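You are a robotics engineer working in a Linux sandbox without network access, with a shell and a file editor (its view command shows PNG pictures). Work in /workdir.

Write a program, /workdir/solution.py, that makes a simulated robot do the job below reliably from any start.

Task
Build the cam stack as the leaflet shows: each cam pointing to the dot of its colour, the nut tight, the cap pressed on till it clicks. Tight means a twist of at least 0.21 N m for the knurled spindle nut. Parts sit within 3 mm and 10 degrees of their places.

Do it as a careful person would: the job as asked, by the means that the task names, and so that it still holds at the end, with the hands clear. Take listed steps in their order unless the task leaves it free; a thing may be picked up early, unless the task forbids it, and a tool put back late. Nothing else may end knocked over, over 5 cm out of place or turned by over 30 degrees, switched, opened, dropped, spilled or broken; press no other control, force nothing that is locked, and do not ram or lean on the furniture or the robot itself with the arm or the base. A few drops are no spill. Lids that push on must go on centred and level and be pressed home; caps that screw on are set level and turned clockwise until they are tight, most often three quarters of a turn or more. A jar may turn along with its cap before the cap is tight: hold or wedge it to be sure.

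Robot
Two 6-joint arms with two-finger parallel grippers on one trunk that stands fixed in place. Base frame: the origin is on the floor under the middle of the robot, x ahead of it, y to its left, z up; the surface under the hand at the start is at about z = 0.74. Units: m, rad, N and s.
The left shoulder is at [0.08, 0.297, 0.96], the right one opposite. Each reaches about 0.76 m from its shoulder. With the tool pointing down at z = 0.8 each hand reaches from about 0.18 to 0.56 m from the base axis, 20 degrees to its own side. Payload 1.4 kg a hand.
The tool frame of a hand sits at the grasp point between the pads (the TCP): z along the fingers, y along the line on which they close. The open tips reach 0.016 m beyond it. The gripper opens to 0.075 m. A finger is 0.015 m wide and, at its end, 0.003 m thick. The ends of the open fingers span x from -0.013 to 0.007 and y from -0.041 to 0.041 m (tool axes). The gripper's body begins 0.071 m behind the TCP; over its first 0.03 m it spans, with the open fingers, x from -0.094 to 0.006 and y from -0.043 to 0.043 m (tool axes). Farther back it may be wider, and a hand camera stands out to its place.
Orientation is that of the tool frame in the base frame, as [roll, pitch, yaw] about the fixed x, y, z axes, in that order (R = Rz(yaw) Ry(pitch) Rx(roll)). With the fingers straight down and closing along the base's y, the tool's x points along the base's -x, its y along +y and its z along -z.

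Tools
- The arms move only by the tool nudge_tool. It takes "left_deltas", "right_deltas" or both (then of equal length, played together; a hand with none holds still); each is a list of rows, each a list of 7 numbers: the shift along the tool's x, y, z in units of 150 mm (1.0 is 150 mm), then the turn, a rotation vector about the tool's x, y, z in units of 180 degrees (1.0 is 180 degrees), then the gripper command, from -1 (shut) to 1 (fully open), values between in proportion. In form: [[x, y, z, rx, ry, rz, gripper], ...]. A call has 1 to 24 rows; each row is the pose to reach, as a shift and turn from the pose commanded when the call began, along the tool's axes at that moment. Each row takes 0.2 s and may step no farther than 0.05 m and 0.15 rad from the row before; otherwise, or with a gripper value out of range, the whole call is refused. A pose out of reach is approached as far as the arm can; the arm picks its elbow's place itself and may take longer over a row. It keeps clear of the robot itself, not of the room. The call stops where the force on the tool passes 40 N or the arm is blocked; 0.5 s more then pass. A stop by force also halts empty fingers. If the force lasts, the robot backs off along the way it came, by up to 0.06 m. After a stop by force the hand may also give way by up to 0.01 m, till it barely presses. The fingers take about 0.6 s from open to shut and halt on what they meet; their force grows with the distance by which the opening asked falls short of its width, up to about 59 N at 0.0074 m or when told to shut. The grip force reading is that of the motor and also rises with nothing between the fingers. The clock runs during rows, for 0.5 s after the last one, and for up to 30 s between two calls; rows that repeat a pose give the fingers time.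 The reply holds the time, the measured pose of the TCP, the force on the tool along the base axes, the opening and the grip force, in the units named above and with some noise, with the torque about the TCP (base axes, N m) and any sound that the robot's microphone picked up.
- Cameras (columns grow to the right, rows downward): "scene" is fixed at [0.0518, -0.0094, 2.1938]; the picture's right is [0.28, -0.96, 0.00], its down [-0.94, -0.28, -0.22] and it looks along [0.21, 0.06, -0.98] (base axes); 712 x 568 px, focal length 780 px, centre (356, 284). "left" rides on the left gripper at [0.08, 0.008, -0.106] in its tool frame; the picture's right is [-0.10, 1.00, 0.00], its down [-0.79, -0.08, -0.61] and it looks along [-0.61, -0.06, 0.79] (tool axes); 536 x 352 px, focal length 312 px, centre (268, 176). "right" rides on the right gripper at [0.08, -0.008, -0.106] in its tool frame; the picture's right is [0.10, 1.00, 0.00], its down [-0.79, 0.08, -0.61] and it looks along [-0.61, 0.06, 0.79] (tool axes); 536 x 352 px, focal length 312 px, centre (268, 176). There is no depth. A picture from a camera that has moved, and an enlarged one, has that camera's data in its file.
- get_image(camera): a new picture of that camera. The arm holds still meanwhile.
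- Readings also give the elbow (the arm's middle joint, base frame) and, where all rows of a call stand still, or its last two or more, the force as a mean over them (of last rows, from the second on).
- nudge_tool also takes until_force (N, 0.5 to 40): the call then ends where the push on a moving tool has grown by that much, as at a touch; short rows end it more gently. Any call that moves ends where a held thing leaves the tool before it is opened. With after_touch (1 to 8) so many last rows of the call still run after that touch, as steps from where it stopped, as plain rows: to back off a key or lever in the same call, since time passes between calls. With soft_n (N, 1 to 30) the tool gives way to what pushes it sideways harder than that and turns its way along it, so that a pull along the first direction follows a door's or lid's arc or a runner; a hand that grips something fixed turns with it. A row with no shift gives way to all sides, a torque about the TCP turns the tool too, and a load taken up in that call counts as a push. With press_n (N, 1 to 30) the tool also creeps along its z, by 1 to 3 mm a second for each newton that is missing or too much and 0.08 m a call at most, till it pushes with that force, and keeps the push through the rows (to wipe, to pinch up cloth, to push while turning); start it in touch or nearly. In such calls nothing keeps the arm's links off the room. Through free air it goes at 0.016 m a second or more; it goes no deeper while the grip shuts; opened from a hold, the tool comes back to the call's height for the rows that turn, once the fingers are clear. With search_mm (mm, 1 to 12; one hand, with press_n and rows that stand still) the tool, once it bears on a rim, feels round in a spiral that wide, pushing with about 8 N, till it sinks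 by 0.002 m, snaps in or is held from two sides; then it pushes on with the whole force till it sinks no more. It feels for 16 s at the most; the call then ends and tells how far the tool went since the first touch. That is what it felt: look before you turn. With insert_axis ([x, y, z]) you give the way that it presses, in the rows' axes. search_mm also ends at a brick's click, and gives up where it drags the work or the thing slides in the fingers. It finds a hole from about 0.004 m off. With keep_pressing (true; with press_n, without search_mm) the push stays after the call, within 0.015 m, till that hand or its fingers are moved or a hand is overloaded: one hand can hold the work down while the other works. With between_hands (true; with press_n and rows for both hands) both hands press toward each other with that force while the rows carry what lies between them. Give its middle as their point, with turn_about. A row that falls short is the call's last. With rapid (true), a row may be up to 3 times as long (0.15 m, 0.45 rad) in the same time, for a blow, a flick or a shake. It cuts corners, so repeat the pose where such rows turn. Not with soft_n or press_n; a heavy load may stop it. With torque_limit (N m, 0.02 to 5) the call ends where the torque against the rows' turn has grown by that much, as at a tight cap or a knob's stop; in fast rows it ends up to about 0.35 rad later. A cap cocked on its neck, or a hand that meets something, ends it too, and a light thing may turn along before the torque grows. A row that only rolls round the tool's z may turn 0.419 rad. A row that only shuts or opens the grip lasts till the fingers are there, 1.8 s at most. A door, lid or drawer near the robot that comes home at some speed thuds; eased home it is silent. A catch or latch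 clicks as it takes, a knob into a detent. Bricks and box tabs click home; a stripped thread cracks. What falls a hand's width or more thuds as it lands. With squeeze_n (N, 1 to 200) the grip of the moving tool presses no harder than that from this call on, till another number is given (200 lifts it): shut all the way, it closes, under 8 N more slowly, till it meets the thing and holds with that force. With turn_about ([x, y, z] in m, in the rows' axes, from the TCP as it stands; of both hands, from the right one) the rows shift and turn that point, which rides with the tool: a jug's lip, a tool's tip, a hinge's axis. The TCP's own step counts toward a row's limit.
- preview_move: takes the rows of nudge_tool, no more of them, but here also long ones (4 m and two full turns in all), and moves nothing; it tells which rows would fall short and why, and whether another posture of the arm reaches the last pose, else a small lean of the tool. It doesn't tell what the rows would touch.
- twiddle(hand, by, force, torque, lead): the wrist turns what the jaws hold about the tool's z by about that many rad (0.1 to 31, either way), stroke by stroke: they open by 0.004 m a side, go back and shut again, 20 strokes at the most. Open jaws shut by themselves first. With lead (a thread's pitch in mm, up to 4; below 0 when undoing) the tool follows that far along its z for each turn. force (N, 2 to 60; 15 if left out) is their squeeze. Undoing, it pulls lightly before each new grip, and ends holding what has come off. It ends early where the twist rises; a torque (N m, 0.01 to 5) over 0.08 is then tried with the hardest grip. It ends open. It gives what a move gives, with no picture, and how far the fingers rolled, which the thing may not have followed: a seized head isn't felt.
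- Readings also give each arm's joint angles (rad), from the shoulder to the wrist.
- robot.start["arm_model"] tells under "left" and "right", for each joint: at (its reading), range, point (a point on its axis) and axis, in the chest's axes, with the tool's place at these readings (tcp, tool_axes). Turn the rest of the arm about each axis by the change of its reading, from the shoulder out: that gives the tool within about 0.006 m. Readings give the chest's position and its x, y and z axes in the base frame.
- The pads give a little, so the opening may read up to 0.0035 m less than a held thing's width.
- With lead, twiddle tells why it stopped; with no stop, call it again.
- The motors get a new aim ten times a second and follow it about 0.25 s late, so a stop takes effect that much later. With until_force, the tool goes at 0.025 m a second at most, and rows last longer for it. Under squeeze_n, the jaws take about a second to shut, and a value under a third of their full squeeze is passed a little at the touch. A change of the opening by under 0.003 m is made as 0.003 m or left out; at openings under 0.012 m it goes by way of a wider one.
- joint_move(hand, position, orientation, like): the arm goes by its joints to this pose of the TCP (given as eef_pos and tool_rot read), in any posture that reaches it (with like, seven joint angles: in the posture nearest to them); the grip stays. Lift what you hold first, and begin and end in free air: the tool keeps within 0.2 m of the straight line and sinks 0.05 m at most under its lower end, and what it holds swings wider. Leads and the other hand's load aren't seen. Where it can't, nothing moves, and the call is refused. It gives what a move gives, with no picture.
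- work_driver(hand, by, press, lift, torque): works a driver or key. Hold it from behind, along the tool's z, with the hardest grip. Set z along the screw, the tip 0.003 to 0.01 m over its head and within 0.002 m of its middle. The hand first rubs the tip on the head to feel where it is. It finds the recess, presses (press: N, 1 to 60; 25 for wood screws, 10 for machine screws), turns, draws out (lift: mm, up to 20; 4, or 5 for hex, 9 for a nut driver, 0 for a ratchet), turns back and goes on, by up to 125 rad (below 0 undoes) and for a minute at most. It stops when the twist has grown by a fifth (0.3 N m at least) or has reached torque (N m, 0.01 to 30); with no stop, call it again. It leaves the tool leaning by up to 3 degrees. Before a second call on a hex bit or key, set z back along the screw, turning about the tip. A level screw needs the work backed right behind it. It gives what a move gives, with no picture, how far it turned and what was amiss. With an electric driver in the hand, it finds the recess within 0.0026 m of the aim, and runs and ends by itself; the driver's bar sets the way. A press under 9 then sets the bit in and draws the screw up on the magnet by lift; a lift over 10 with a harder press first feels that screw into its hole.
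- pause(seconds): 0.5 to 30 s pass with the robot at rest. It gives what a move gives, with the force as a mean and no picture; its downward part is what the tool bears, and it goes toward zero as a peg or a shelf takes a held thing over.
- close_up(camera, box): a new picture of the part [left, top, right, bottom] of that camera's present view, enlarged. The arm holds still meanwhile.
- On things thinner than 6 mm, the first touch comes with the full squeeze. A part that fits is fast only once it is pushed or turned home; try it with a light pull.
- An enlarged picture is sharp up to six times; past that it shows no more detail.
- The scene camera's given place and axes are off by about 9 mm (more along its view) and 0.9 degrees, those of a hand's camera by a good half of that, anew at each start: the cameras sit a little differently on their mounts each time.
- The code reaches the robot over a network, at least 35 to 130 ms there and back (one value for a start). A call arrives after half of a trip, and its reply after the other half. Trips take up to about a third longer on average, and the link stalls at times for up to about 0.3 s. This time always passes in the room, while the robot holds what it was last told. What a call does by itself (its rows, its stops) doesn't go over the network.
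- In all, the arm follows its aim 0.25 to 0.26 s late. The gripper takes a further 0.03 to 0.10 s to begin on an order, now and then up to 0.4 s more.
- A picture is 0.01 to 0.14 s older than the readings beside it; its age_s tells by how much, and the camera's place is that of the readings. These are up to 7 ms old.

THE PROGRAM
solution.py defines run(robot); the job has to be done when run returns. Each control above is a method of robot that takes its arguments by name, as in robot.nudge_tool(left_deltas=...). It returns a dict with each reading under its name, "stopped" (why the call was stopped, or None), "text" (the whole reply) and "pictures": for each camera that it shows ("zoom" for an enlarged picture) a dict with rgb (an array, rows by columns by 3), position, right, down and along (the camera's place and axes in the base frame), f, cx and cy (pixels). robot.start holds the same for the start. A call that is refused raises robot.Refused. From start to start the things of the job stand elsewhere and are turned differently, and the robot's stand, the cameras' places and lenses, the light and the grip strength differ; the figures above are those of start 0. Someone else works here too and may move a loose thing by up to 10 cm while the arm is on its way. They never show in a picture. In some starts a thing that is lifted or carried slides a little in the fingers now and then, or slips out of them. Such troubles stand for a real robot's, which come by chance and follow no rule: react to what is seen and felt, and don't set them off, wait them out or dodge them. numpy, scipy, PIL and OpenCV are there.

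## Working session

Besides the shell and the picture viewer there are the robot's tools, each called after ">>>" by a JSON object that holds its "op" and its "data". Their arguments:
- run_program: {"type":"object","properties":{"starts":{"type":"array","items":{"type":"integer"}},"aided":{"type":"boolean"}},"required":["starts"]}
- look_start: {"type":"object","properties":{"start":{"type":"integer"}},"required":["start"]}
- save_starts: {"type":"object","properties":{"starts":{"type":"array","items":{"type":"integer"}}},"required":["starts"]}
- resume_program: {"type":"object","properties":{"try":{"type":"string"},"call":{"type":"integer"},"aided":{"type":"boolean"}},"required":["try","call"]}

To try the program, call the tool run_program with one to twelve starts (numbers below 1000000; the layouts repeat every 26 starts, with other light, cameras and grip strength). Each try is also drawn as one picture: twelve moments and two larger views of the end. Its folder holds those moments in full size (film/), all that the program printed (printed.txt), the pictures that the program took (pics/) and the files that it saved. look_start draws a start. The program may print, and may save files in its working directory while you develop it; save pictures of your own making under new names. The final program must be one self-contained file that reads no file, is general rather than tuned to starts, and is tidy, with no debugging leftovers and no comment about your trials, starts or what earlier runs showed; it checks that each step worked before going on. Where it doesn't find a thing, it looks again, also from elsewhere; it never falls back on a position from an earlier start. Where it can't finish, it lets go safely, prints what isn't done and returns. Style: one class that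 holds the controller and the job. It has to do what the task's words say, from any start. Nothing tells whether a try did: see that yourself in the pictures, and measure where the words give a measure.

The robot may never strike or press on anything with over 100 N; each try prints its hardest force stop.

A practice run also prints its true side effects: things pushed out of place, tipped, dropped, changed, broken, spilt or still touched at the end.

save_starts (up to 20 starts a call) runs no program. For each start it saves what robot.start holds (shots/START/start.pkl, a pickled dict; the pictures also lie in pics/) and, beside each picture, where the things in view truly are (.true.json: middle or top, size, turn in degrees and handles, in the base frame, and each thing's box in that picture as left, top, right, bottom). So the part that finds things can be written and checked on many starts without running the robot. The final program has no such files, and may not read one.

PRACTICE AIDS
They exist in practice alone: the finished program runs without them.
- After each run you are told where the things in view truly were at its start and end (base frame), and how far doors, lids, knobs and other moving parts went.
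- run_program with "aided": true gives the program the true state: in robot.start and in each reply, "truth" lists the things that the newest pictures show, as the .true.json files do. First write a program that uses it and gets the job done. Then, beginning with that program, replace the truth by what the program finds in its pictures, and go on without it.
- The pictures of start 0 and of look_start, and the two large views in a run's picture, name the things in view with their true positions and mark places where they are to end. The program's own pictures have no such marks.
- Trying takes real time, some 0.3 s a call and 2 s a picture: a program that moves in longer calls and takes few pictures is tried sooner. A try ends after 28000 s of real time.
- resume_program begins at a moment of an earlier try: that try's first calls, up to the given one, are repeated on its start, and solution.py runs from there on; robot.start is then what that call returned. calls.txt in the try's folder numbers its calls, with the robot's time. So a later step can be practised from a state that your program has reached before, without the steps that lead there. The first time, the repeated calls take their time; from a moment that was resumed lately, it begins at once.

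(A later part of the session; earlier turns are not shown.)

```bash
cd /workdir/dev; cat g1.py g2.py
```

```text
    # ------------------------------------------------------- keeping clear of things

    @staticmethod
    def hand_balls(opening):
        """Balls (x, y, z, radius) that fill the hand, in tool axes."""
        balls = []
        for z, back, thick in FIN:
            radius = thick / 2
            count = int((7 - back - thick) / max(thick, 3)) + 2
            balls += [[x, side * (opening / MM / 2 + radius), z, radius]
                      for x in np.linspace(back + radius, 7 - radius, count) for side in (1, -1)]
        balls += [[x, y, -82, 22] for x in (-76, -55, -34, -13) for y in (-26, 0, 26)]
        balls += [[-44, 0, z, 40] for z in (-125, -160, -195)] + [[80, 0, -106, 20], [45, 0, -115, 15]]
        return np.array(balls) * MM

    def obstacles(self, arm, spare=()):
        """Boxes (pose, three half sizes) and cylinders (pose, radius and half height) that the arm has to avoid."""
        if self.bare is None:
            return [(frame([0.55, 0, TABLE]), (0.2, 1, PIN_TOP + 0.01)), (frame([0, 0, TABLE]), (1, 1, 0.05))]
        things = [(frame([0, 0, TABLE - 1]), (2, 2, 1))] + [(board, BOARD + [0.001, 0.001, 0]) for board in self.boards]
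        things += [(self.tool(other) @ frame([-0.02, 0, -0.1]), (0.11, 0.12)) for other in self.arms if other is not arm]
        bodies = [(part.kind, part.pose) for part in self.parts if not any(part is other for other in spare)]
        if 'stand' not in spare:
            things += [(self.stand, size) for size in ((STAND_RADIUS, DECK), (0.008, HEX_TOP), (0.005, PIN_TOP))]
            bodies += [(kind, self.stand @ seat) for kind, seat in self.stacked]
        for kind, pose in bodies:
            things.append((pose, (kind.radius, kind.half)))
            if kind.keyed:
                things.append((pose @ frame([0.02, 0, 0]), (0.011, kind.half)))
        return things

    @staticmethod
    def distances(points, things):
        """How far each point lies outside the nearest of the things."""
        nearest = np.full(points.shape[:-1], np.inf)
        for pose, size in things:
            local = np.abs(apply(inverse(pose), points))
            if len(size) == 2:
                local = np.stack([np.hypot(local[..., 0], local[..., 1]), local[..., 2]], axis=-1)
            beyond = local - size
            nearest = np.minimum(nearest, np.linalg.norm(np.maximum(beyond, 0), axis=-1) + np.minimum(beyond.max(axis=-1), 0))
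        return nearest

    def clearance(self, arm, path, things, opening=None, loaded=True):
        """The room around the hand, its load and the forearm at each of the joint positions."""
        balls = self.hand_balls(arm.opening if opening is None else opening)
        if loaded and arm.held is not None:
            shape = arm.held.kind.shape
            balls = np.vstack([balls, np.c_[apply(arm.held.grasp, shape.points[::23]), np.zeros(len(shape.points[::23]))]])
        points = []
        for joints in path:
            pose, _, links = self.chain(arm, joints + self.bias(arm))
            points.append(np.vstack([apply(pose, balls[:, :3]), np.linspace(links[2], links[3], 5), links[4]]))
        return (self.distances(np.array(points), things) - np.r_[balls[:, 3], [0.055] * 6]).min(axis=1)

    def travel(self, arm, goal):
        """Goes to the joint position through free air, by way of raised positions where the direct way is too close."""
        things = self.obstacles(arm)
        ends = self.clearance(arm, [arm.joints, goal], things)
        routes = [np.array([arm.joints, arm.joints + first, goal + last, goal]) for first in LIFTS for last in LIFTS]
        routes = [route for route in routes if min(self.room(arm, joints) for joints in route[1:3]) > -0.01]
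        best, most = None, -np.inf
        for route in sorted(routes, key=lambda route: np.linalg.norm(np.diff(route, axis=0) * LEVERS, axis=1).sum()):
            path = np.vstack([np.linspace(a, b, int(np.linalg.norm((b - a) * LEVERS) / 0.015) + 2)[1:] for a, b in zip(route, route[1:])])
            away = np.linalg.norm((path[:, None] - route[[0, -1]]) * LEVERS, axis=2)
            wanted = np.minimum((ends - 0.003 + 0.15 * away).min(axis=1), 0.035)
            spare = (self.clearance(arm, path, things) - wanted).min()
            if spare > most:
                best, most = path, spare
            if spare >= 0:
                break
        if most < -0.025:
            raise Trouble('the %s arm has no free way' % arm.name)
        if not self.follow(arm, best):
            raise Trouble('the %s arm was stopped on its way' % arm.name)

    def park(self, arm):
        rest = self.solve(arm, frame(REST * [1, arm.sign, 1], DOWN))
        if np.abs(rest - arm.joints).max() > 0.15:
            self.travel(arm, rest)

    def take_turn(self, arm):
        """Clears the way for this arm."""
        for other in self.arms:
            if other is not arm:
                self.park(other)

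    # ---------------------------------------------------------------- looking about

    def face(self, arm, point, distance, swing=0.0):
        """Moves the camera to where it shows the point above the fingers. Tells whether there is such a place."""
        lens = self.lens(arm)
        ahead = lens[:3, 3] + np.outer(distance * np.array([1, 1.15, 1.3, 1.5]), lens[:3, :3] @ unit(np.array([0, -0.28, 1])))
        azimuth = heading(point - SHOULDER * [1, arm.sign, 1]) + swing
        options = []
        for k, turn, tilt in itertools.product(range(4), np.arange(-40, 41, 20) * DEG, np.arange(-16, 50, 8) * DEG):
            rotation = aimed(azimuth + turn, tilt)
            joints = self.solve(arm, frame(point - rotation @ ahead[k], rotation), 0.1)
            if joints is not None:
                options.append((0.2 * k + abs(turn) + abs(tilt), joints))
        things = self.obstacles(arm)
        for _, joints in sorted(options, key=lambda option: option[0]):
            if self.clearance(arm, [joints], things)[0] > 0.03:
                self.travel(arm, joints)
                return True
        return False

    def scan(self, arm):
        """Pictures of all of the table that the arm can reach."""
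        self.take_turn(arm)
        views = []
        for reach, bearing in SCAN:
            point = SHOULDER * [1, arm.sign, 0] + TABLE * UP + rot_z(arm.sign * bearing * DEG) @ [reach, 0, 0]
            if self.face(arm, point, 0.34):
                views.append(self.look(arm))
        return views

    def see_stand(self, arm):
        """Measures the stand from where the hand is, searching the whole view if it has been moved."""
        return self.track_stand([self.look_at_stand(arm, self.stand)]) or self.sight_stand(arm)

    def study_stand(self, arm, views):
        """Finds the stand in the views and looks at it from three sides, which shows the arm's errors."""
        sightings = [found for found in map(self.spot_stand, views) if found is not None]
        if not sightings:
            return False
        place, seen = max(sightings, key=lambda found: found.score * found.seen).pose[:3, 3], 0
        for swing in (0, 60 * DEG, -60 * DEG):
            if self.face(arm, place + 0.03 * UP, 0.3, swing) and (self.see_stand(arm) if seen else self.sight_stand(arm)):
                place, seen = self.stand[:3, 3], seen + 1
        return seen >= 2

    def survey(self):
        """Finds the stand, the boards and all loose parts."""
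        views, found = [], False
        for arm in self.arms:
            own = self.scan(arm)
            if self.bare is None:
                self.calibrate_camera(arm, own)
            views += own
            found |= self.study_stand(arm, views)
        if not found:
            raise Trouble('the stand is not to be seen')
        views = [self.refresh(view) for view in views]
        self.map_table(views)
        self.list_parts(views)

    # ------------------------------------------------------------------ planning

    def seat(self):
        """The kind of the next part and where it belongs on the stand."""
        name = ORDER[len(self.stacked)]
        kind = self.kinds['cam' if name in DOTS else name]
        height = STEP + sum(2 * below.half for below, _ in self.stacked) + kind.half
        return kind, frame(height * UP, rot_z(60 * DEG * DOTS.index(name) if kind.keyed else 0))

    @staticmethod
    def face_up(kind, grasp):
        """The grasp, with a part that has two like faces taken to show its upper one to the hand."""
        return grasp @ frame(rotation=rot_x(np.pi)) if kind.flips and grasp[2, 2] > 0 else grasp

    @staticmethod
    def slant(grasp):
        """How far the fingers point outward from straight down while the part that they hold is level."""
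        return np.arctan2(-grasp[0, 2], -grasp[2, 2])

    def strain(self, arm, joints):
        """A cost that grows toward the ends of the joints' ranges."""
        return np.inf if joints is None else np.sum(0.03 / np.minimum(joints - arm.limits[:, 0], arm.limits[:, 1] - joints))

    def over_stand(self, grasp, yaw, height):
        """The tool's pose that holds a part on the spindle's axis."""
        return self.stand @ frame(height * UP, rot_z(yaw)) @ inverse(grasp)

    def lowest(self, grasp):
        """How far down the spindle the next part can be guided before the pin meets the gripper's body."""
        return max(self.seat()[1][2, 3], PIN_TOP - (grasp[2, 3] + 0.056) / max(-grasp[2, 2], 0.7))

    def plan_place(self, arm, grasp, margin=0.09):
        """The cost of bringing the next part onto the spindle in this grasp, and the best yaw for it."""
        kind, seat = self.seat()
        grasp = self.face_up(kind, grasp)
        slant, best = self.slant(grasp), (np.inf, None)
        if not -20 * DEG < slant < 42 * DEG:
            return best
        ahead = heading(self.stand[:3, 3] - SHOULDER * [1, arm.sign, 1]) - self.errors[-1] - heading(grasp[1, :3]) + np.pi / 2
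        for yaw in [heading(seat[:3, 0])] if kind.keyed else ahead + np.array([0, -35, 35]) * DEG:
            heights = (PIN_TOP + kind.half + HOVER, self.lowest(grasp))
            cost = max(self.strain(arm, self.solve(arm, self.over_stand(grasp, yaw, height), margin)) for height in heights)
            best = min(best, (cost + (slant / (35 * DEG)) ** 2, yaw), key=lambda option: option[0])
        return best

    def resting(self, kind, pose):
        """The pose that a part let go on the table falls into, and the cost of that fall and of the regrasps it leaves."""
        axis = pose[:3, 2]
        rests = [(UP, 0, 55), (-UP, 0, 55)] if kind.flips else [(UP, 0, 35), (unit(axis * [1, 1, 0] + 1e-9), 1, 22), (-UP, 2, 35)]
        cost, way = min(((REGRASP * more + 2 * (angle_between(axis, way) / (limit * DEG)) ** 4, way) for way, more, limit in rests),
                        key=lambda option: option[0])
        rest = frame(pose[:3, 3], turn_onto(axis, way) @ pose[:3, :3])
        return raised(rest, self.support(rest[:3, 3]) - apply(rest, kind.shape.points[::7])[:, 2].min()), cost

    def detour(self, kind, grasp):
        """What it costs to set a part down from this grasp and pick it up again."""
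        slant = self.slant(grasp)
        rests = [(0, 0, 55), (180, 0, 55)] if kind.flips else [(0, 0, 35), (90, 1, 22), (-90, 1, 22), (180, 2, 35)]
        return REGRASP + min(REGRASP * more + 2 * (max(abs(wrap(slant - (turn + 8) * DEG)) / DEG - 36, 0) / limit) ** 2 for turn, more, limit in rests)

    @staticmethod
    def backed(pose, distance):
        """The tool drawn back and up from the pose, in the plane of its fingers."""
        return frame(pose[:3, 3] + distance * unit(UP - pose[2, 1] * pose[:3, 1] - pose[:3, 2]), pose[:3, :3])

    def snug(self, arm, part, turn):
        """The best place for the tool, turned so against the part, where the pads cover its side and the hand is clear."""
        kind, opening = part.kind, 2 * part.kind.radius + GAPE
        band = np.outer(np.linspace(*kind.band, 10), UP)
        line = SEATS[:, None] + (band - band.mean(axis=0)) @ turn
        inside = np.minimum(np.minimum(FINGER[5, 2] - line[..., 2], 0.6 * (FINGER[4, 0] - line[..., 0])), 0.7 * (line[..., 0] - line[..., 2] + 0.0205))
        cover = np.clip(inside / 0.002, 0, 1).mean(axis=1)
        places = apply(part.pose, band.mean(axis=0) - SEATS @ turn.T)
        rotation, balls = part.pose[:3, :3] @ turn, self.hand_balls(opening)
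        things = self.obstacles(arm, [part])
        near = [thing for thing in things if self.distances(places[0], [thing]) < 0.15]
        room = (self.distances(places[:, None] + balls[:, :3] @ rotation.T, near) - balls[:, 3]).min(axis=1)
        costs = 2 * (1 - cover) + np.linalg.norm(SEATS - PAD, axis=1) / 0.02 + 0.3 * (0.0015 / np.maximum(room, 1e-5)) ** 2
        k = np.argmin(np.where(cover > 0.45, costs, np.inf))
        pose = frame(places[k], rotation)
        path = [self.solve(arm, self.backed(pose, distance)) for distance in np.linspace(0, APPROACH, 5)]
        if room[k] < 0.0005 or any(joints is None for joints in path) or self.clearance(arm, path, things, opening, False).min() < 0:
            return None
        return Record(arm=arm, pose=pose, turn=turn, opening=opening, hover=path[-1], cost=costs[k])

    def plan_pick(self, part, present=None):
        """The best way to grip the part across its diameter; it favours the posture that the present arm is in."""
        kind, options, worths = part.kind, [], {}
        for azimuth, tilt in itertools.product(np.arange(0, 360, 10), np.arange(-176, 181, 4)):
            if kind.keyed and abs(np.sin(azimuth * DEG)) > 0.51:
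                continue
            turn = aimed(azimuth * DEG, tilt * DEG)
            hold = frame(np.mean(kind.band) * UP - turn @ PAD, turn)
            pose = part.pose @ hold
            if pose[2, 2] > -0.55 or pose[2, 0] > 0.68 or abs(pose[2, 1]) > 0.6:
                continue
            for arm in self.arms:
                joints = self.solve(arm, pose, 0.07)
                if joints is not None:
                    key = arm.name, tilt, azimuth * kind.keyed
                    if key not in worths:
                        worths[key] = min(self.plan_place(arm, inverse(hold))[0], self.detour(kind, inverse(hold)))
                    cost = worths[key] + self.strain(arm, joints) + 2 * pose[2, 1] ** 2 + 0.5 * kind.keyed * np.sin(azimuth * DEG) ** 2
                    if present is not None:
                        cost += min(np.linalg.norm(spin_of(pose[:3, :3] @ self.tool(arm)[:3, :3].T)), 0.6) if arm is present else 1
                    options.append((cost, arm, turn))
        best = None
        for cost, arm, turn in sorted(options, key=lambda option: option[0]):
            if best is not None and cost + 0.3 > best.cost:
                break
            plan = self.snug(arm, part, turn)
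            if plan is not None and (best is None or cost + plan.cost < best.cost):
                best, plan.cost = plan, cost + plan.cost
        return best

    def free_spots(self, arm, spare=()):
        """The table's cells, and how far each lies from the nearest thing or from what is not bare table."""
        under = np.linalg.norm(GRID - self.stand[:2, 3], axis=2) < STAND_RADIUS + 0.012
        self.bare |= under
        bare = cv2.morphologyEx(self.bare.astype(np.uint8), cv2.MORPH_CLOSE, np.ones((13, 13)))
        cells = np.dstack([GRID, np.full(GRID.shape[:2], TABLE + 0.006)])
        return cv2.distanceTransform(bare, cv2.DIST_L2, 5) * CELL, self.distances(cells, self.obstacles(arm, spare)[1:])

    def plan_stage(self, arm):
        """Where and how to set the held part down so that it can be picked up better: the tool's pose and the part's."""
        kind, grasp = arm.held.kind, arm.held.grasp
        shoulder = SHOULDER[:2] * [1, arm.sign]
        costs = ((np.linalg.norm(GRID - shoulder, axis=2) - 0.3) / 0.1) ** 2 + (0.06 / np.maximum(np.minimum(*self.free_spots(arm)), 1e-3)) ** 4
        costs += 0.5 * np.linalg.norm(GRID - self.stand[:2, 3], axis=2)
        options, things = [], self.obstacles(arm)
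        balls = self.hand_balls(2 * kind.radius + GAPE)
        for _ in range(3):
            spot, rent = GRID.reshape(-1, 2)[costs.argmin()], costs.min()
            costs[np.linalg.norm(GRID - spot, axis=2) < 0.08] = np.inf
            for swing, tilt in itertools.product(np.arange(-90, 91, 30) * DEG, np.arange(-42, 55, 3) * DEG):
                rotation = aimed(heading(spot - shoulder) + swing, tilt)
                bottom = (apply(grasp, kind.shape.points[::7]) @ rotation[2]).min()
                drop = max(bottom - (balls[:, :3] @ rotation[2] - balls[:, 3]).min(), 0)
                pose = frame([*(spot - rotation[:2] @ grasp[:3, 3]), TABLE + 0.0015 + drop - bottom], rotation)
                path = [self.solve(arm, raised(pose, height), 0.07) for height in (0, APPROACH / 2, APPROACH)]
                if all(joints is not None for joints in path):
                    rest, cost = self.resting(kind, pose @ grasp)
                    cost += 0.3 * rent + (drop / 0.004) ** 2 + self.strain(arm, path[0]) + angle_between(rest[:3, 2], (pose @ grasp)[:3, 2])
                    options.append((cost, pose, rest, path))
        best, tried = None, 0
        for cost, pose, rest, path in sorted(options, key=lambda option: option[0]):
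            if tried == 6 or best is not None and cost + 2.5 > best[0]:
                break
            if self.clearance(arm, path, things, 2 * kind.radius + GAPE, False).min() > 0.001:
                again, tried = self.plan_pick(Record(kind=kind, pose=rest)), tried + 1
                if again is not None and (best is None or cost + again.cost < best[0]):
                    best = cost + again.cost, pose, rest
        if best is None:
            raise Trouble('there is no place to set the %s down' % kind.name)
        return best[1:]

    def plan_drag(self):
        """Where the stand should be for both hands to reach over it, as near as a straight slide can bring it."""
        here = self.stand[:2, 3]
        edge, room = self.free_spots(self.arms[0], ['stand'])
        reach = [np.maximum(np.linalg.norm(GRID - SHOULDER[:2] * [1, arm.sign], axis=2) - 0.425, 0) for arm in self.arms]
        costs = (reach[0] / 0.03) ** 2 + (reach[1] / 0.045) ** 2 + np.linalg.norm(GRID - here, axis=2) + (np.maximum(0.36 - GRID[..., 0], 0) / 0.02) ** 2
        costs += (0.02 / np.maximum(room - STAND_RADIUS, 0.005)) ** 2 + np.where(edge > STAND_RADIUS + 0.006, 0, 100)
        start = np.rint((here - GRID[0, 0]) / CELL).astype(int)
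        for cell in np.transpose(np.unravel_index(np.argsort(costs, axis=None), costs.shape)):
            if costs[tuple(cell)] > costs[tuple(start)] - 0.6:
                return None
            way = tuple(np.rint(np.linspace(start, cell, 30)).astype(int).T)
            if room[way].min() >= min(STAND_RADIUS + 0.012, room[tuple(start)] - 0.002):
                return GRID[tuple(cell)]

    def plan_tow(self, goal, only=None):
        """The arm, and its poses at both ends, that hold the spindle lowest down while it slides to the goal."""
        options = []
        for arm, swing, tilt in itertools.product([only] if only else self.arms, np.arange(0, 360, 30) * DEG, np.arange(35, 66, 5) * DEG):
            rotation, things = aimed(self.errors[-1] + swing, tilt), self.obstacles(arm)
            for height in np.arange(0.04, 0.11, 0.005):
                start = frame(self.stand[:3, 3] + height * UP - rotation @ [-0.004, 0, 0.002], rotation)
                end = frame(start[:3, 3] + [*(goal - self.stand[:2, 3]), 0], rotation)
                entry = frame(start[:3, 3] - 0.05 * unit(rotation[:, 2] * [1, 1, 0]), rotation)
                path = [self.solve(arm, pose, 0.08) for pose in (start, entry, end)]
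                if any(joints is None for joints in path):
                    break
                if min(self.clearance(arm, path[:2], things, 0.045).min(),
                       self.clearance(arm, np.linspace(path[0], path[2], 6), self.obstacles(arm, ['stand']), 0.045).min() - 0.008) > 0.004:
                    askew = np.abs(np.cross(rotation[:, 2], unit(end[:3, 3] - start[:3, 3]))[2])
                    options.append((height / 0.02 + askew + max(self.strain(arm, joints) for joints in path), arm, entry, start, end))
                    break
        if not options:
            raise Trouble('the stand is out of reach')
        return min(options, key=lambda option: option[0])[1:]
```

```bash
cd /workdir/dev; cat job.py dbg.py s2.py s3.py
```

```text
    # ------------------------------------------------------------ handling parts

    def draw_back(self, arm, targets):
        """Leaves a tight place along the first of these straight ways that is within reach."""
        for target in targets:
            if self.line(arm, target) is not None:
                return self.glide(arm, target)
        return False

    def rise(self, arm, height):
        tool = self.tool(arm)
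        home = unit((SHOULDER * [1, arm.sign, 1] - tool[:3, 3]) * [1, 1, 0])
        return self.draw_back(arm, [frame(tool[:3, 3] + height * (UP + share * home), tool[:3, :3]) for share in (0, 0.15, 0.5, 1)])

    def check_stand(self, arm):
        """Takes a look at the whole stand, and searches the table if it has gone."""
        self.take_turn(arm)
        if not (self.face(arm, self.stand[:3, 3] + 0.03 * UP, 0.27) and self.see_stand(arm) or self.study_stand(arm, self.scan(arm))):
            raise Trouble('the stand is not to be seen')

    def bring_stand(self):
        """Slides the stand to where both hands can reach down over its spindle."""
        for _ in range(5):
            goal = self.plan_drag()
            if goal is None:
                return
            arm = self.plan_tow(goal)[0]
            self.check_stand(arm)
            goal = self.plan_drag()
            if goal is not None:
                self.tow(arm, goal, *self.plan_tow(goal, arm)[1:])
                self.check_stand(arm)

    def tow(self, arm, goal, entry, start, end):
        """Grips the spindle from the side and slides the stand along, unless it has been moved meanwhile."""
        stand = self.stand
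        arm.opening = 0.045
        self.travel(arm, self.solve(arm, entry))
        if not self.track_stand([self.look(arm)]) or np.linalg.norm(gap(self.stand, stand)[:2]) > 0.01:
            return
        self.glide(arm, self.stand @ inverse(stand) @ start)
        self.set_grip(arm, 0)
        if arm.width > 0.008:
            before = self.tool(arm)
            self.glide(arm, end, 0.008)
            self.follow(arm, [arm.joints])
            self.errors[-3:-1] += (self.tool(arm) - before)[:2, 3]
        self.forget([-3, -2, -1], [0.01, 0.01, 0.15])
        self.set_grip(arm, 0.045)
        self.draw_back(arm, [frame(self.tool(arm)[:3, 3] + entry[:3, 3] - start[:3, 3], self.tool(arm)[:3, :3])])
        arm.opening = OPEN

    def settle(self, view, part):
        """Learns the hand's height from a part that rests on the table or a board, and notes where the part is."""
        lowest = apply(part.found.pose, part.kind.shape.points)[:, 2].min()
        expected = raised(part.found.pose, apply(part.pose, part.kind.shape.points)[:, 2].min() - lowest)
        self.learn([view], part.found, 'table', expected, np.array([1, 1, 0.0005, 1, 1, 1]))
        part.pose = part.guesses[part.kind.name].pose = self.set_down(view, part.kind, part.found.pose)

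    def fit_boards(self, view):
        for k, board in enumerate(self.boards):
            belief = np.diag(np.array([0.005, 0.005, 1e-4, 1e-4, 1e-4, 0.015]) ** -2)
            found = self.fit([view], self.board_shape(), board, (10, 7, 5, 3, 2), prior=(board, belief))
            if found.score > 0.3 and found.seen > 0.05:
                self.boards[k] = found.pose

    def inspect(self, arm, part):
        """Takes a near look at a listed part and lists what is really there."""
        view = self.look(arm)
        self.fit_boards(view)
        self.parts = [other for other in self.parts if other is not part]
        seen = self.identify(view, self.middle(part), self.kinds, 0.02)
        if seen.merit > 0.42:
            self.settle(view, seen)
            self.fit_boards(view)
            self.note_part(seen)
            return seen
        arm.opening = OPEN
        for swing in (-35 * DEG, 35 * DEG):
            if self.face(arm, self.middle(part), 0.32, swing):
                self.list_parts([self.look(arm)])
        return None

    def wanted(self):
        """The listed part to take next; of like parts the one nearest to the stand."""
        names = ORDER[len(self.stacked):]
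        parts = [part for name, part in zip(names, self.allot()) if name == names[0] and part is not None]
        return min(parts, key=lambda part: np.linalg.norm(part.pose[:3, 3] - self.stand[:3, 3]), default=None)

    def fetch(self):
        """Finds the next part and picks it up. Returns the arm that holds it."""
        arm = seen = None
        for attempt in range(9):
            part = self.wanted()
            if part is None:
                self.parts = []
                self.survey()
                continue
            plan = self.plan_pick(part, arm if part is seen else None)
            if plan is None:
                arm = self.arms[int(part.pose[1, 3] < 0)]
                self.take_turn(arm)
                self.face(arm, self.middle(part), 0.2, (attempt % 3 - 1) * 45 * DEG)
            else:
                away = np.linalg.norm((plan.hover - plan.arm.joints) * LEVERS)
                arm = plan.arm
                arm.opening = plan.opening
                self.take_turn(arm)
                self.travel(arm, plan.hover)
                if part is seen and away < 0.1 and self.pick(part, plan):
                    return arm
            seen = self.inspect(arm, part)
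        raise Trouble('the %s could not be picked up' % ORDER[len(self.stacked)])

    def look_closely(self, arm, kind, pose):
        return self.look(arm, apply(pose, kind.shape.points[::9]), 22)

    def refit(self, view, kind, pose, prior=ROUGH_PRIOR):
        """Fits a part that is near the pose, and searches more widely if it does not fit well there."""
        found = self.fit([view], kind.shape, pose, (10, 7, 5, 3, 2, 1.5, 1.2), prior=(pose, prior))
        if found.score < 0.62:
            other = self.search(view, kind, apply(pose, kind.shape.middle))
            if other.score * other.merit > found.score + 0.05:
                return other
        return found

    def pick(self, part, plan):
        """Goes down to the part, grips it and lifts it. Tells whether the hand holds it."""
        arm, kind = plan.arm, part.kind
        self.glide(arm, self.backed(plan.pose, 0.022))
        view = self.look_closely(arm, kind, part.pose)
        part.found = self.refit(view, kind, part.pose)
        plan = None
        if part.found.score > 0.35:
            self.settle(view, part)
            plan = self.snug(arm, part, self.across(part.pose[:3, :3].T @ self.tool(arm)[:3, :3]))
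        if plan is None:
            self.glide(arm, self.backed(self.tool(arm), APPROACH - 0.022))
            return False
        self.glide(arm, self.backed(plan.pose, 0.005), 0.012)
        self.trim(arm, self.backed(plan.pose, 0.005), PAD, np.array([0.001, 0.001, 0.002, 0.03, 0.03, 0.04]), 2)
        self.glide(arm, plan.pose, 0.008)
        self.trim(arm, plan.pose, PAD, np.array([0.0012, 0.0012, 0.0008, 0.04, 0.04, 0.05]), 2)
        self.set_grip(arm, 0)
        grasp = inverse(self.tool(arm)) @ part.pose
        grasp[1, 3] = 0
        if abs(arm.width + 0.001 - 2 * kind.radius) < 0.005:
            arm.held = Record(kind=kind, grasp=self.face_up(kind, grasp), name=ORDER[len(self.stacked)], tint=part.tint)
            self.parts = [other for other in self.parts if other is not part]
        else:
            self.set_grip(arm, plan.opening)
        self.rise(arm, APPROACH)
        return arm.held is not None

    @staticmethod
    def across(turn):
        """The nearest turn of the tool, in a part's axes, that closes square to the part's axis."""
        return turn_onto(turn[:, 1], turn[:, 1] * [1, 1, 0]) @ turn

    def measure_held(self, arm, view=None):
        """Measures how the part sits in the fingers."""
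        held = arm.held
        if arm.width < held.kind.radius:
            raise Trouble('the %s slipped out' % held.name)
        view = view or self.look_closely(arm, held.kind, self.tool(arm) @ held.grasp)
        tool = self.tool(arm, view.joints)
        axes = np.kron(np.eye(2), tool[:3, :3])
        found = self.refit(view, held.kind, tool @ held.grasp, axes @ np.diag(np.array([0.003, 0.002, 0.003, 0.03, 0.2, 0.2]) ** -2) @ axes.T)
        if found.score > 0.3:
            held.grasp = self.face_up(held.kind, inverse(tool) @ found.pose)
        return found.score > 0.3

    def let_go(self, arm):
        self.follow(arm, [arm.joints])
        self.set_grip(arm, arm.width + GAPE + 0.002)
        arm.held = None

    def stage(self, arm):
        """Sets the held part down on a free spot, from where it can be gripped better."""
        kind = arm.held.kind
        pose, rest = self.plan_stage(arm)
        self.travel(arm, self.solve(arm, raised(pose, APPROACH)))
        self.glide(arm, raised(pose, 0.008), 0.015)
        self.glide(arm, raised(pose, -0.001), 0.005)
        part = Record(kind=kind, pose=rest, merit=1.0, tint=arm.held.tint)
        self.let_go(arm)
        self.note_part(Record(**vars(part), guesses={kind.name: part}))
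        self.draw_back(arm, [self.backed(self.tool(arm), APPROACH)])

    # ------------------------------------------------------------------ stacking

    def line_up(self, arm, azimuth, height, allowed):
        """Brings the held part onto the spindle's axis at the height, by sight. Returns its yaw on the stand."""
        kind, seat = self.seat()
        for _ in range(5):
            held = self.tool(arm) @ arm.held.grasp
            view = self.look(arm, np.r_[apply(held, kind.shape.points[::9]), apply(self.stand, [[0, 0, PIN_TOP], [0, 0, min(seat[2, 3], 0.08)]])], 18)
            if not (self.measure_held(arm, view) and self.track_stand([view])):
                raise Trouble('the %s or the spindle is not where it should be' % arm.held.name)
            grasp = arm.held.grasp
            yaw = heading(seat[:3, 0]) if kind.keyed else azimuth - heading(grasp[1, :3])
            target = self.over_stand(grasp, yaw, height)
            error = np.abs(gap(target @ grasp, self.tool(arm) @ grasp)) / allowed
            if error.max() > 3:
                self.glide(arm, target, 0.01)
            self.trim(arm, target, grasp[:3, 3], allowed)
            if error.max() < 4:
                break
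        return yaw

    def height_on_stand(self, arm):
        return (self.tool(arm) @ arm.held.grasp)[2, 3] - TABLE

    def lower(self, arm, yaw, height):
        """Slides the held part down the spindle, and works it round a little where it catches. Tells whether it got there."""
        grasp = arm.held.grasp
        for step in WIGGLE:
            here = self.height_on_stand(arm)
            if step.any():
                self.glide(arm, self.over_stand(grasp, yaw, here + 0.001), 0.006)
            goal = moved(self.over_stand(grasp, yaw, height) @ grasp, step) @ inverse(grasp)
            self.glide(arm, goal, 0.006)
            if self.height_on_stand(arm) < height + 0.003:
                return True
        return False

    def place(self, arm, yaw):
        """Guides the held part over the pin and down the spindle as far as the hand can go, and lets it go."""
        kind, seat = self.seat()
        above = PIN_TOP + kind.half
        azimuth = yaw + heading(arm.held.grasp[1, :3])
        self.travel(arm, self.solve(arm, self.over_stand(arm.held.grasp, yaw, above + HOVER)))
        yaw = self.line_up(arm, azimuth, above + 0.005, np.array([0.0007, 0.0007, 0.003, 0.03, 0.03, 0.04]))
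        if kind.name in ('cam', 'ring'):
            if not self.lower(arm, yaw, HEX_TOP + kind.half + 0.005):
                raise Trouble('the %s caught on the pin' % arm.held.name)
            yaw = self.line_up(arm, azimuth, HEX_TOP + kind.half + 0.003, np.array([0.0006, 0.0006, 0.002, 0.02, 0.02, 0.015 if kind.keyed else 0.1]))
        depth = {'nut': THREAD_TOP + kind.half, 'cap': PIN_TOP + kind.half - 0.004}.get(kind.name, self.lowest(arm.held.grasp))
        if not self.lower(arm, yaw, depth):
            raise Trouble('the %s does not slide down' % arm.held.name)
        self.let_go(arm)
        self.rise(arm, PIN_TOP + 0.03 - self.tool(arm)[2, 3] + TABLE)
        arm.opening = OPEN

    def seated(self, arm):
        """Looks whether the newest part lies in its place on the stand."""
        kind, seat = self.seat()
        self.check_stand(arm)
        pose = self.stand @ seat
        belief = np.diag(np.array([0.0007, 0.0007, 0.003, 0.03, 0.03, 0.1]) ** -2)
        found = self.fit([self.look_closely(arm, kind, pose)], kind.shape, pose, (6, 4, 3, 2, 1.5), [(self.assembly, self.stand)], (pose, belief))
        error = np.abs(gap(pose, found.pose))
        return found.score > 0.4 and error[:3].max() < 0.003 and (error[5] < 10 * DEG or not kind.keyed)

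    def add_to_assembly(self):
        kind, seat = self.seat()
        self.stacked.append((kind, seat))
        whole, part, turn = self.assembly, kind.shape, int(round(heading(seat[:3, 0]) / DEG))
        outer = np.linalg.norm(part.points[:, :2], axis=1) > 0.9 * kind.radius
        added = dict(points=apply(seat, part.points), length=part.length, trust=part.trust, creased=part.creased,
                     **{name: getattr(part, name) @ seat[:3, :3].T for name in ('tangents', 'left', 'right')})
        for name, values in added.items():
            setattr(whole, name, np.concatenate([getattr(whole, name), values[outer]]))
        whole.slabs += [(low + seat[2, 3], high + seat[2, 3], np.full(360, -1), np.roll(rim, turn)) for low, high, _, rim in part.slabs]

    def add_part(self):
        """Does the next step of the leaflet."""
        for _ in range(5):
            arm = self.fetch()
            self.measure_held(arm)
            cost, yaw = self.plan_place(arm, arm.held.grasp, 0.06)
            if cost > REGRASP:
                self.stage(arm)
                continue
            self.place(arm, yaw)
            if self.seated(arm):
                self.add_to_assembly()
                return
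            raise Trouble('not seated')


import pickle, time, traceback, functools
from PIL import Image
np.set_printoptions(precision=1, suppress=True, linewidth=200)
class Spy:
    def __init__(s, robot):
        s.r = robot; s.start = robot.start; s.Refused = robot.Refused; s.last = robot.start.get('truth'); s.n = 0; s.t = 0
    def __getattr__(s, name):
        def call(**k):
            r = getattr(s.r, name)(**k); s.n += 1; s.t = r.get('time', s.t)
            if r.get('truth'): s.last = r['truth']
            if r.get('stopped'): log('  STOPPED', s.n, r['stopped'])
            for line in r.get('text', '').split('\n'):
                if 'sound' in line.lower() or 'heard' in line.lower(): log('  SOUND', s.n, line[:150])
            return r
        return call
LOG = open('log.txt', 'w')
def log(*a):
    print(*a, file=LOG, flush=True)
def slim(view):
    return dict(rgb=view.rgb, f=view.f, centre=view.centre, pose=view.pose, free=np.packbits(view.free), arm=view.arm.name, joints=view.joints, cast=view.arm.cast)
def six(e):
    return '[%.1f %.1f %.1f|%.1f %.1f %.1f]' % (*(e[:3] * 1e3), *(e[3:] / DEG))
class Dbg(CamStacker):
    truths = []
    def say(s, *a): log('%4d' % s.robot.n, *a)
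    def snap(s, view, items, tag, others=()):
        im = np.ascontiguousarray(view.rgb).astype(np.uint8).copy()
        for shape, pose in items:
            idx, rim = s.visible(shape, pose, view.pose[:3, 3], others)
            px, n, l, j, ins = s.outline(view, shape, pose, idx)
            for p, r in zip(px[ins], rim[ins]): cv2.circle(im, tuple(np.rint(p * 16).astype(int)), 8, (255, 0, 255) if r else (0, 255, 255), -1, cv2.LINE_AA, 4)
        cv2.putText(im, '%d %s' % (s.robot.n, tag), (3, 14), 0, .5, (255, 255, 255))
        Image.fromarray(im).save('d%04d_%s.jpg' % (s.robot.n, tag.split()[0]), quality=85)
    def drive(s, arm, aims, **o):
        ok = super().drive(arm, aims, **o)
        if np.abs(arm.joints - aims[-1]).max() > 0.12: s.say('  ASTRAY', len(aims), (arm.joints - aims[-1]) / DEG, [l for l in s.reply['text'].split('\n') if not l.startswith(('left_', 'right_', 'chest'))])
        return ok
    def checkpoint(s, tag):
        state = {k: v for k, v in vars(s).items() if k not in ('robot', 'reply')}
        for k in s.kinds.values(): k.t, k.templates = k.templates, None
        ts = [vars(k).pop('t') for k in s.kinds.values()]
        pickle.dump(state, open('ck_%04d_%s.pkl' % (s.robot.n, tag), 'wb'))
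        for k, t in zip(s.kinds.values(), ts): k.templates = t
    @classmethod
    def restore(cls, robot, path):
        s = cls.__new__(cls); vars(s).update(pickle.load(open(path, 'rb'))); s.robot = Spy(robot); s.reply = robot.start
        for k, new in zip(s.kinds.values(), s.make_kinds().values()): k.templates = new.templates
        s.robot.n = int(path.split('ck_')[-1][:4]); return s
    def add_part(s):
        s.checkpoint('%d' % len(s.stacked)); super().add_part()
    def bring_stand(s):
        s.checkpoint('drag'); super().bring_stand()
    def map_table(s, views):
        first = s.bare is None
        super().map_table(views)
        if first:
            pickle.dump(dict(views=[slim(v) for v in views], errors=s.errors, doubt=s.doubt, truths=s.truths, start=s.robot.start, joints=[a.joints for a in s.arms]), open('state.pkl', 'wb'))
    def look(s, arm, points=None, pad=12):
        v = super().look(arm, points, pad); s.truths.append(s.robot.last); return v
    def learn(s, views, found, target, expected=None, loose=np.zeros(6)):
        e = gap(found.pose, s.stand if target == 'stand' else expected)
        ok = super().learn(views, found, target, expected, loose)
        s.say('   learn', views[0].arm.name, target, '%.2f/%.2f' % (found.score, found.seen), six(e), '' if ok else 'REJECTED')
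        if target == 'stand': s.snap(views[0], [(s.assembly, s.stand)] + s.carried(views[0].arm), 'stand %.2f' % found.score, s.carried(views[0].arm))
        return ok
    def track_stand(s, views, pose=None):
        ok = super().track_stand(views, pose)
        if not ok: s.say('   track FAILED'); s.snap(views[0], [(s.assembly, s.stand)], 'trackfail')
        return ok
    def refit(s, view, kind, pose, prior=ROUGH_PRIOR):
        f = super().refit(view, kind, pose, prior)
        s.say('   refit', kind.name, '%.2f' % f.score, six(gap(f.pose, pose))); s.snap(view, [(kind.shape, f.pose)], 'refit %.2f' % f.score); return f
    def identify(s, view, point, names, slack, pixels=None):
        p = super().identify(view, point, names, slack, pixels)
        if pixels is None:
            s.say('  identify', ' '.join('%s %.2f' % (n, g.merit) for n, g in p.guesses.items()), (s.middle(p) - point) * 1e3, 'tilt %.0f' % (np.arccos(p.pose[2, 2]) / DEG))
            s.snap(view, [(p.kind.shape, p.found.pose)] + [(s.board_shape(), b) for b in s.boards], 'ident %s %.2f' % (p.kind.name, p.merit))
        return p
    def pick(s, part, plan):
        s.say(' pick', part.kind.name, plan.arm.name, 'cost %.1f tilt %.0f' % (plan.cost, np.arcsin(-plan.pose[2, 0]) / DEG), part.pose[:3, 3] * 1e3)
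        ok = super().pick(part, plan); s.say(' picked', ok, 'width %.1f' % (plan.arm.width * 1e3), plan.arm.held.grasp[:3, 3] * 1e3 if ok else ''); return ok
    def stage(s, arm):
        s.say(' stage'); super().stage(arm)
    def tow(s, arm, goal, *a):
        s.say(' tow', arm.name, s.stand[:2, 3] * 1e3, goal * 1e3); super().tow(arm, goal, *a); s.say(' towed', s.stand[:2, 3] * 1e3)
    def place(s, arm, yaw):
        s.say(' place', arm.held.name, arm.name, 'slant %.0f' % (s.slant(arm.held.grasp) / DEG), arm.held.grasp[:3, 3] * 1e3); super().place(arm, yaw)
    def line_up(s, arm, azimuth, height, allowed):
        yaw = super().line_up(arm, azimuth, height, allowed); g = arm.held.grasp
        s.say('  lined', six(gap(s.tool(arm) @ g, s.over_stand(g, yaw, height) @ g))); return yaw
    def lower(s, arm, yaw, height):
        n = s.robot.n; ok = super().lower(arm, yaw, height); g = arm.held.grasp
        s.say('  lowered', ok, 'calls', s.robot.n - n, 'to %.1f' % (height * 1e3), six(gap(s.tool(arm) @ g, s.over_stand(g, yaw, height) @ g))); return ok
    def seated(s, arm):
        fit = s.fit; last = []
        s.fit = lambda *a, **k: (last.append((a, fit(*a, **k))), last[-1][1])[1]
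        try: ok = super().seated(arm)
        finally: del s.fit
        a, f = last[-1]; s.say('SEATED' if ok else 'NOT SEATED', ORDER[len(s.stacked)], '%.2f' % f.score, six(gap(f.pose, a[2])))
        s.snap(a[0][0], [(a[1], f.pose)], 'seat %.2f' % f.score, [(s.assembly, s.stand)]); return ok
def run(robot):
    t0 = time.time()
    J = Dbg(Spy(robot))
    try:
        J.survey()
        J.bring_stand()
        pass
    except Exception:
        print(traceback.format_exc()[-700:])
    print('stacked', len(J.stacked), 'real %.0f' % (time.time() - t0))
def run(robot):
    J = Dbg.restore(robot, '/workdir/runs/015_start6/ck_0048_drag.pkl')
    d = J.drive
    def drive(arm, aims, **o):
        ok = d(arm, aims, **o)
        if np.abs(arm.joints - aims[-1]).max() > 0.12:
            np.set_printoptions(precision=2); print(np.array(aims)[:8], arm.joints); raise SystemExit
        return ok
    J.drive = drive
    try: J.bring_stand()
    except SystemExit: pass
```

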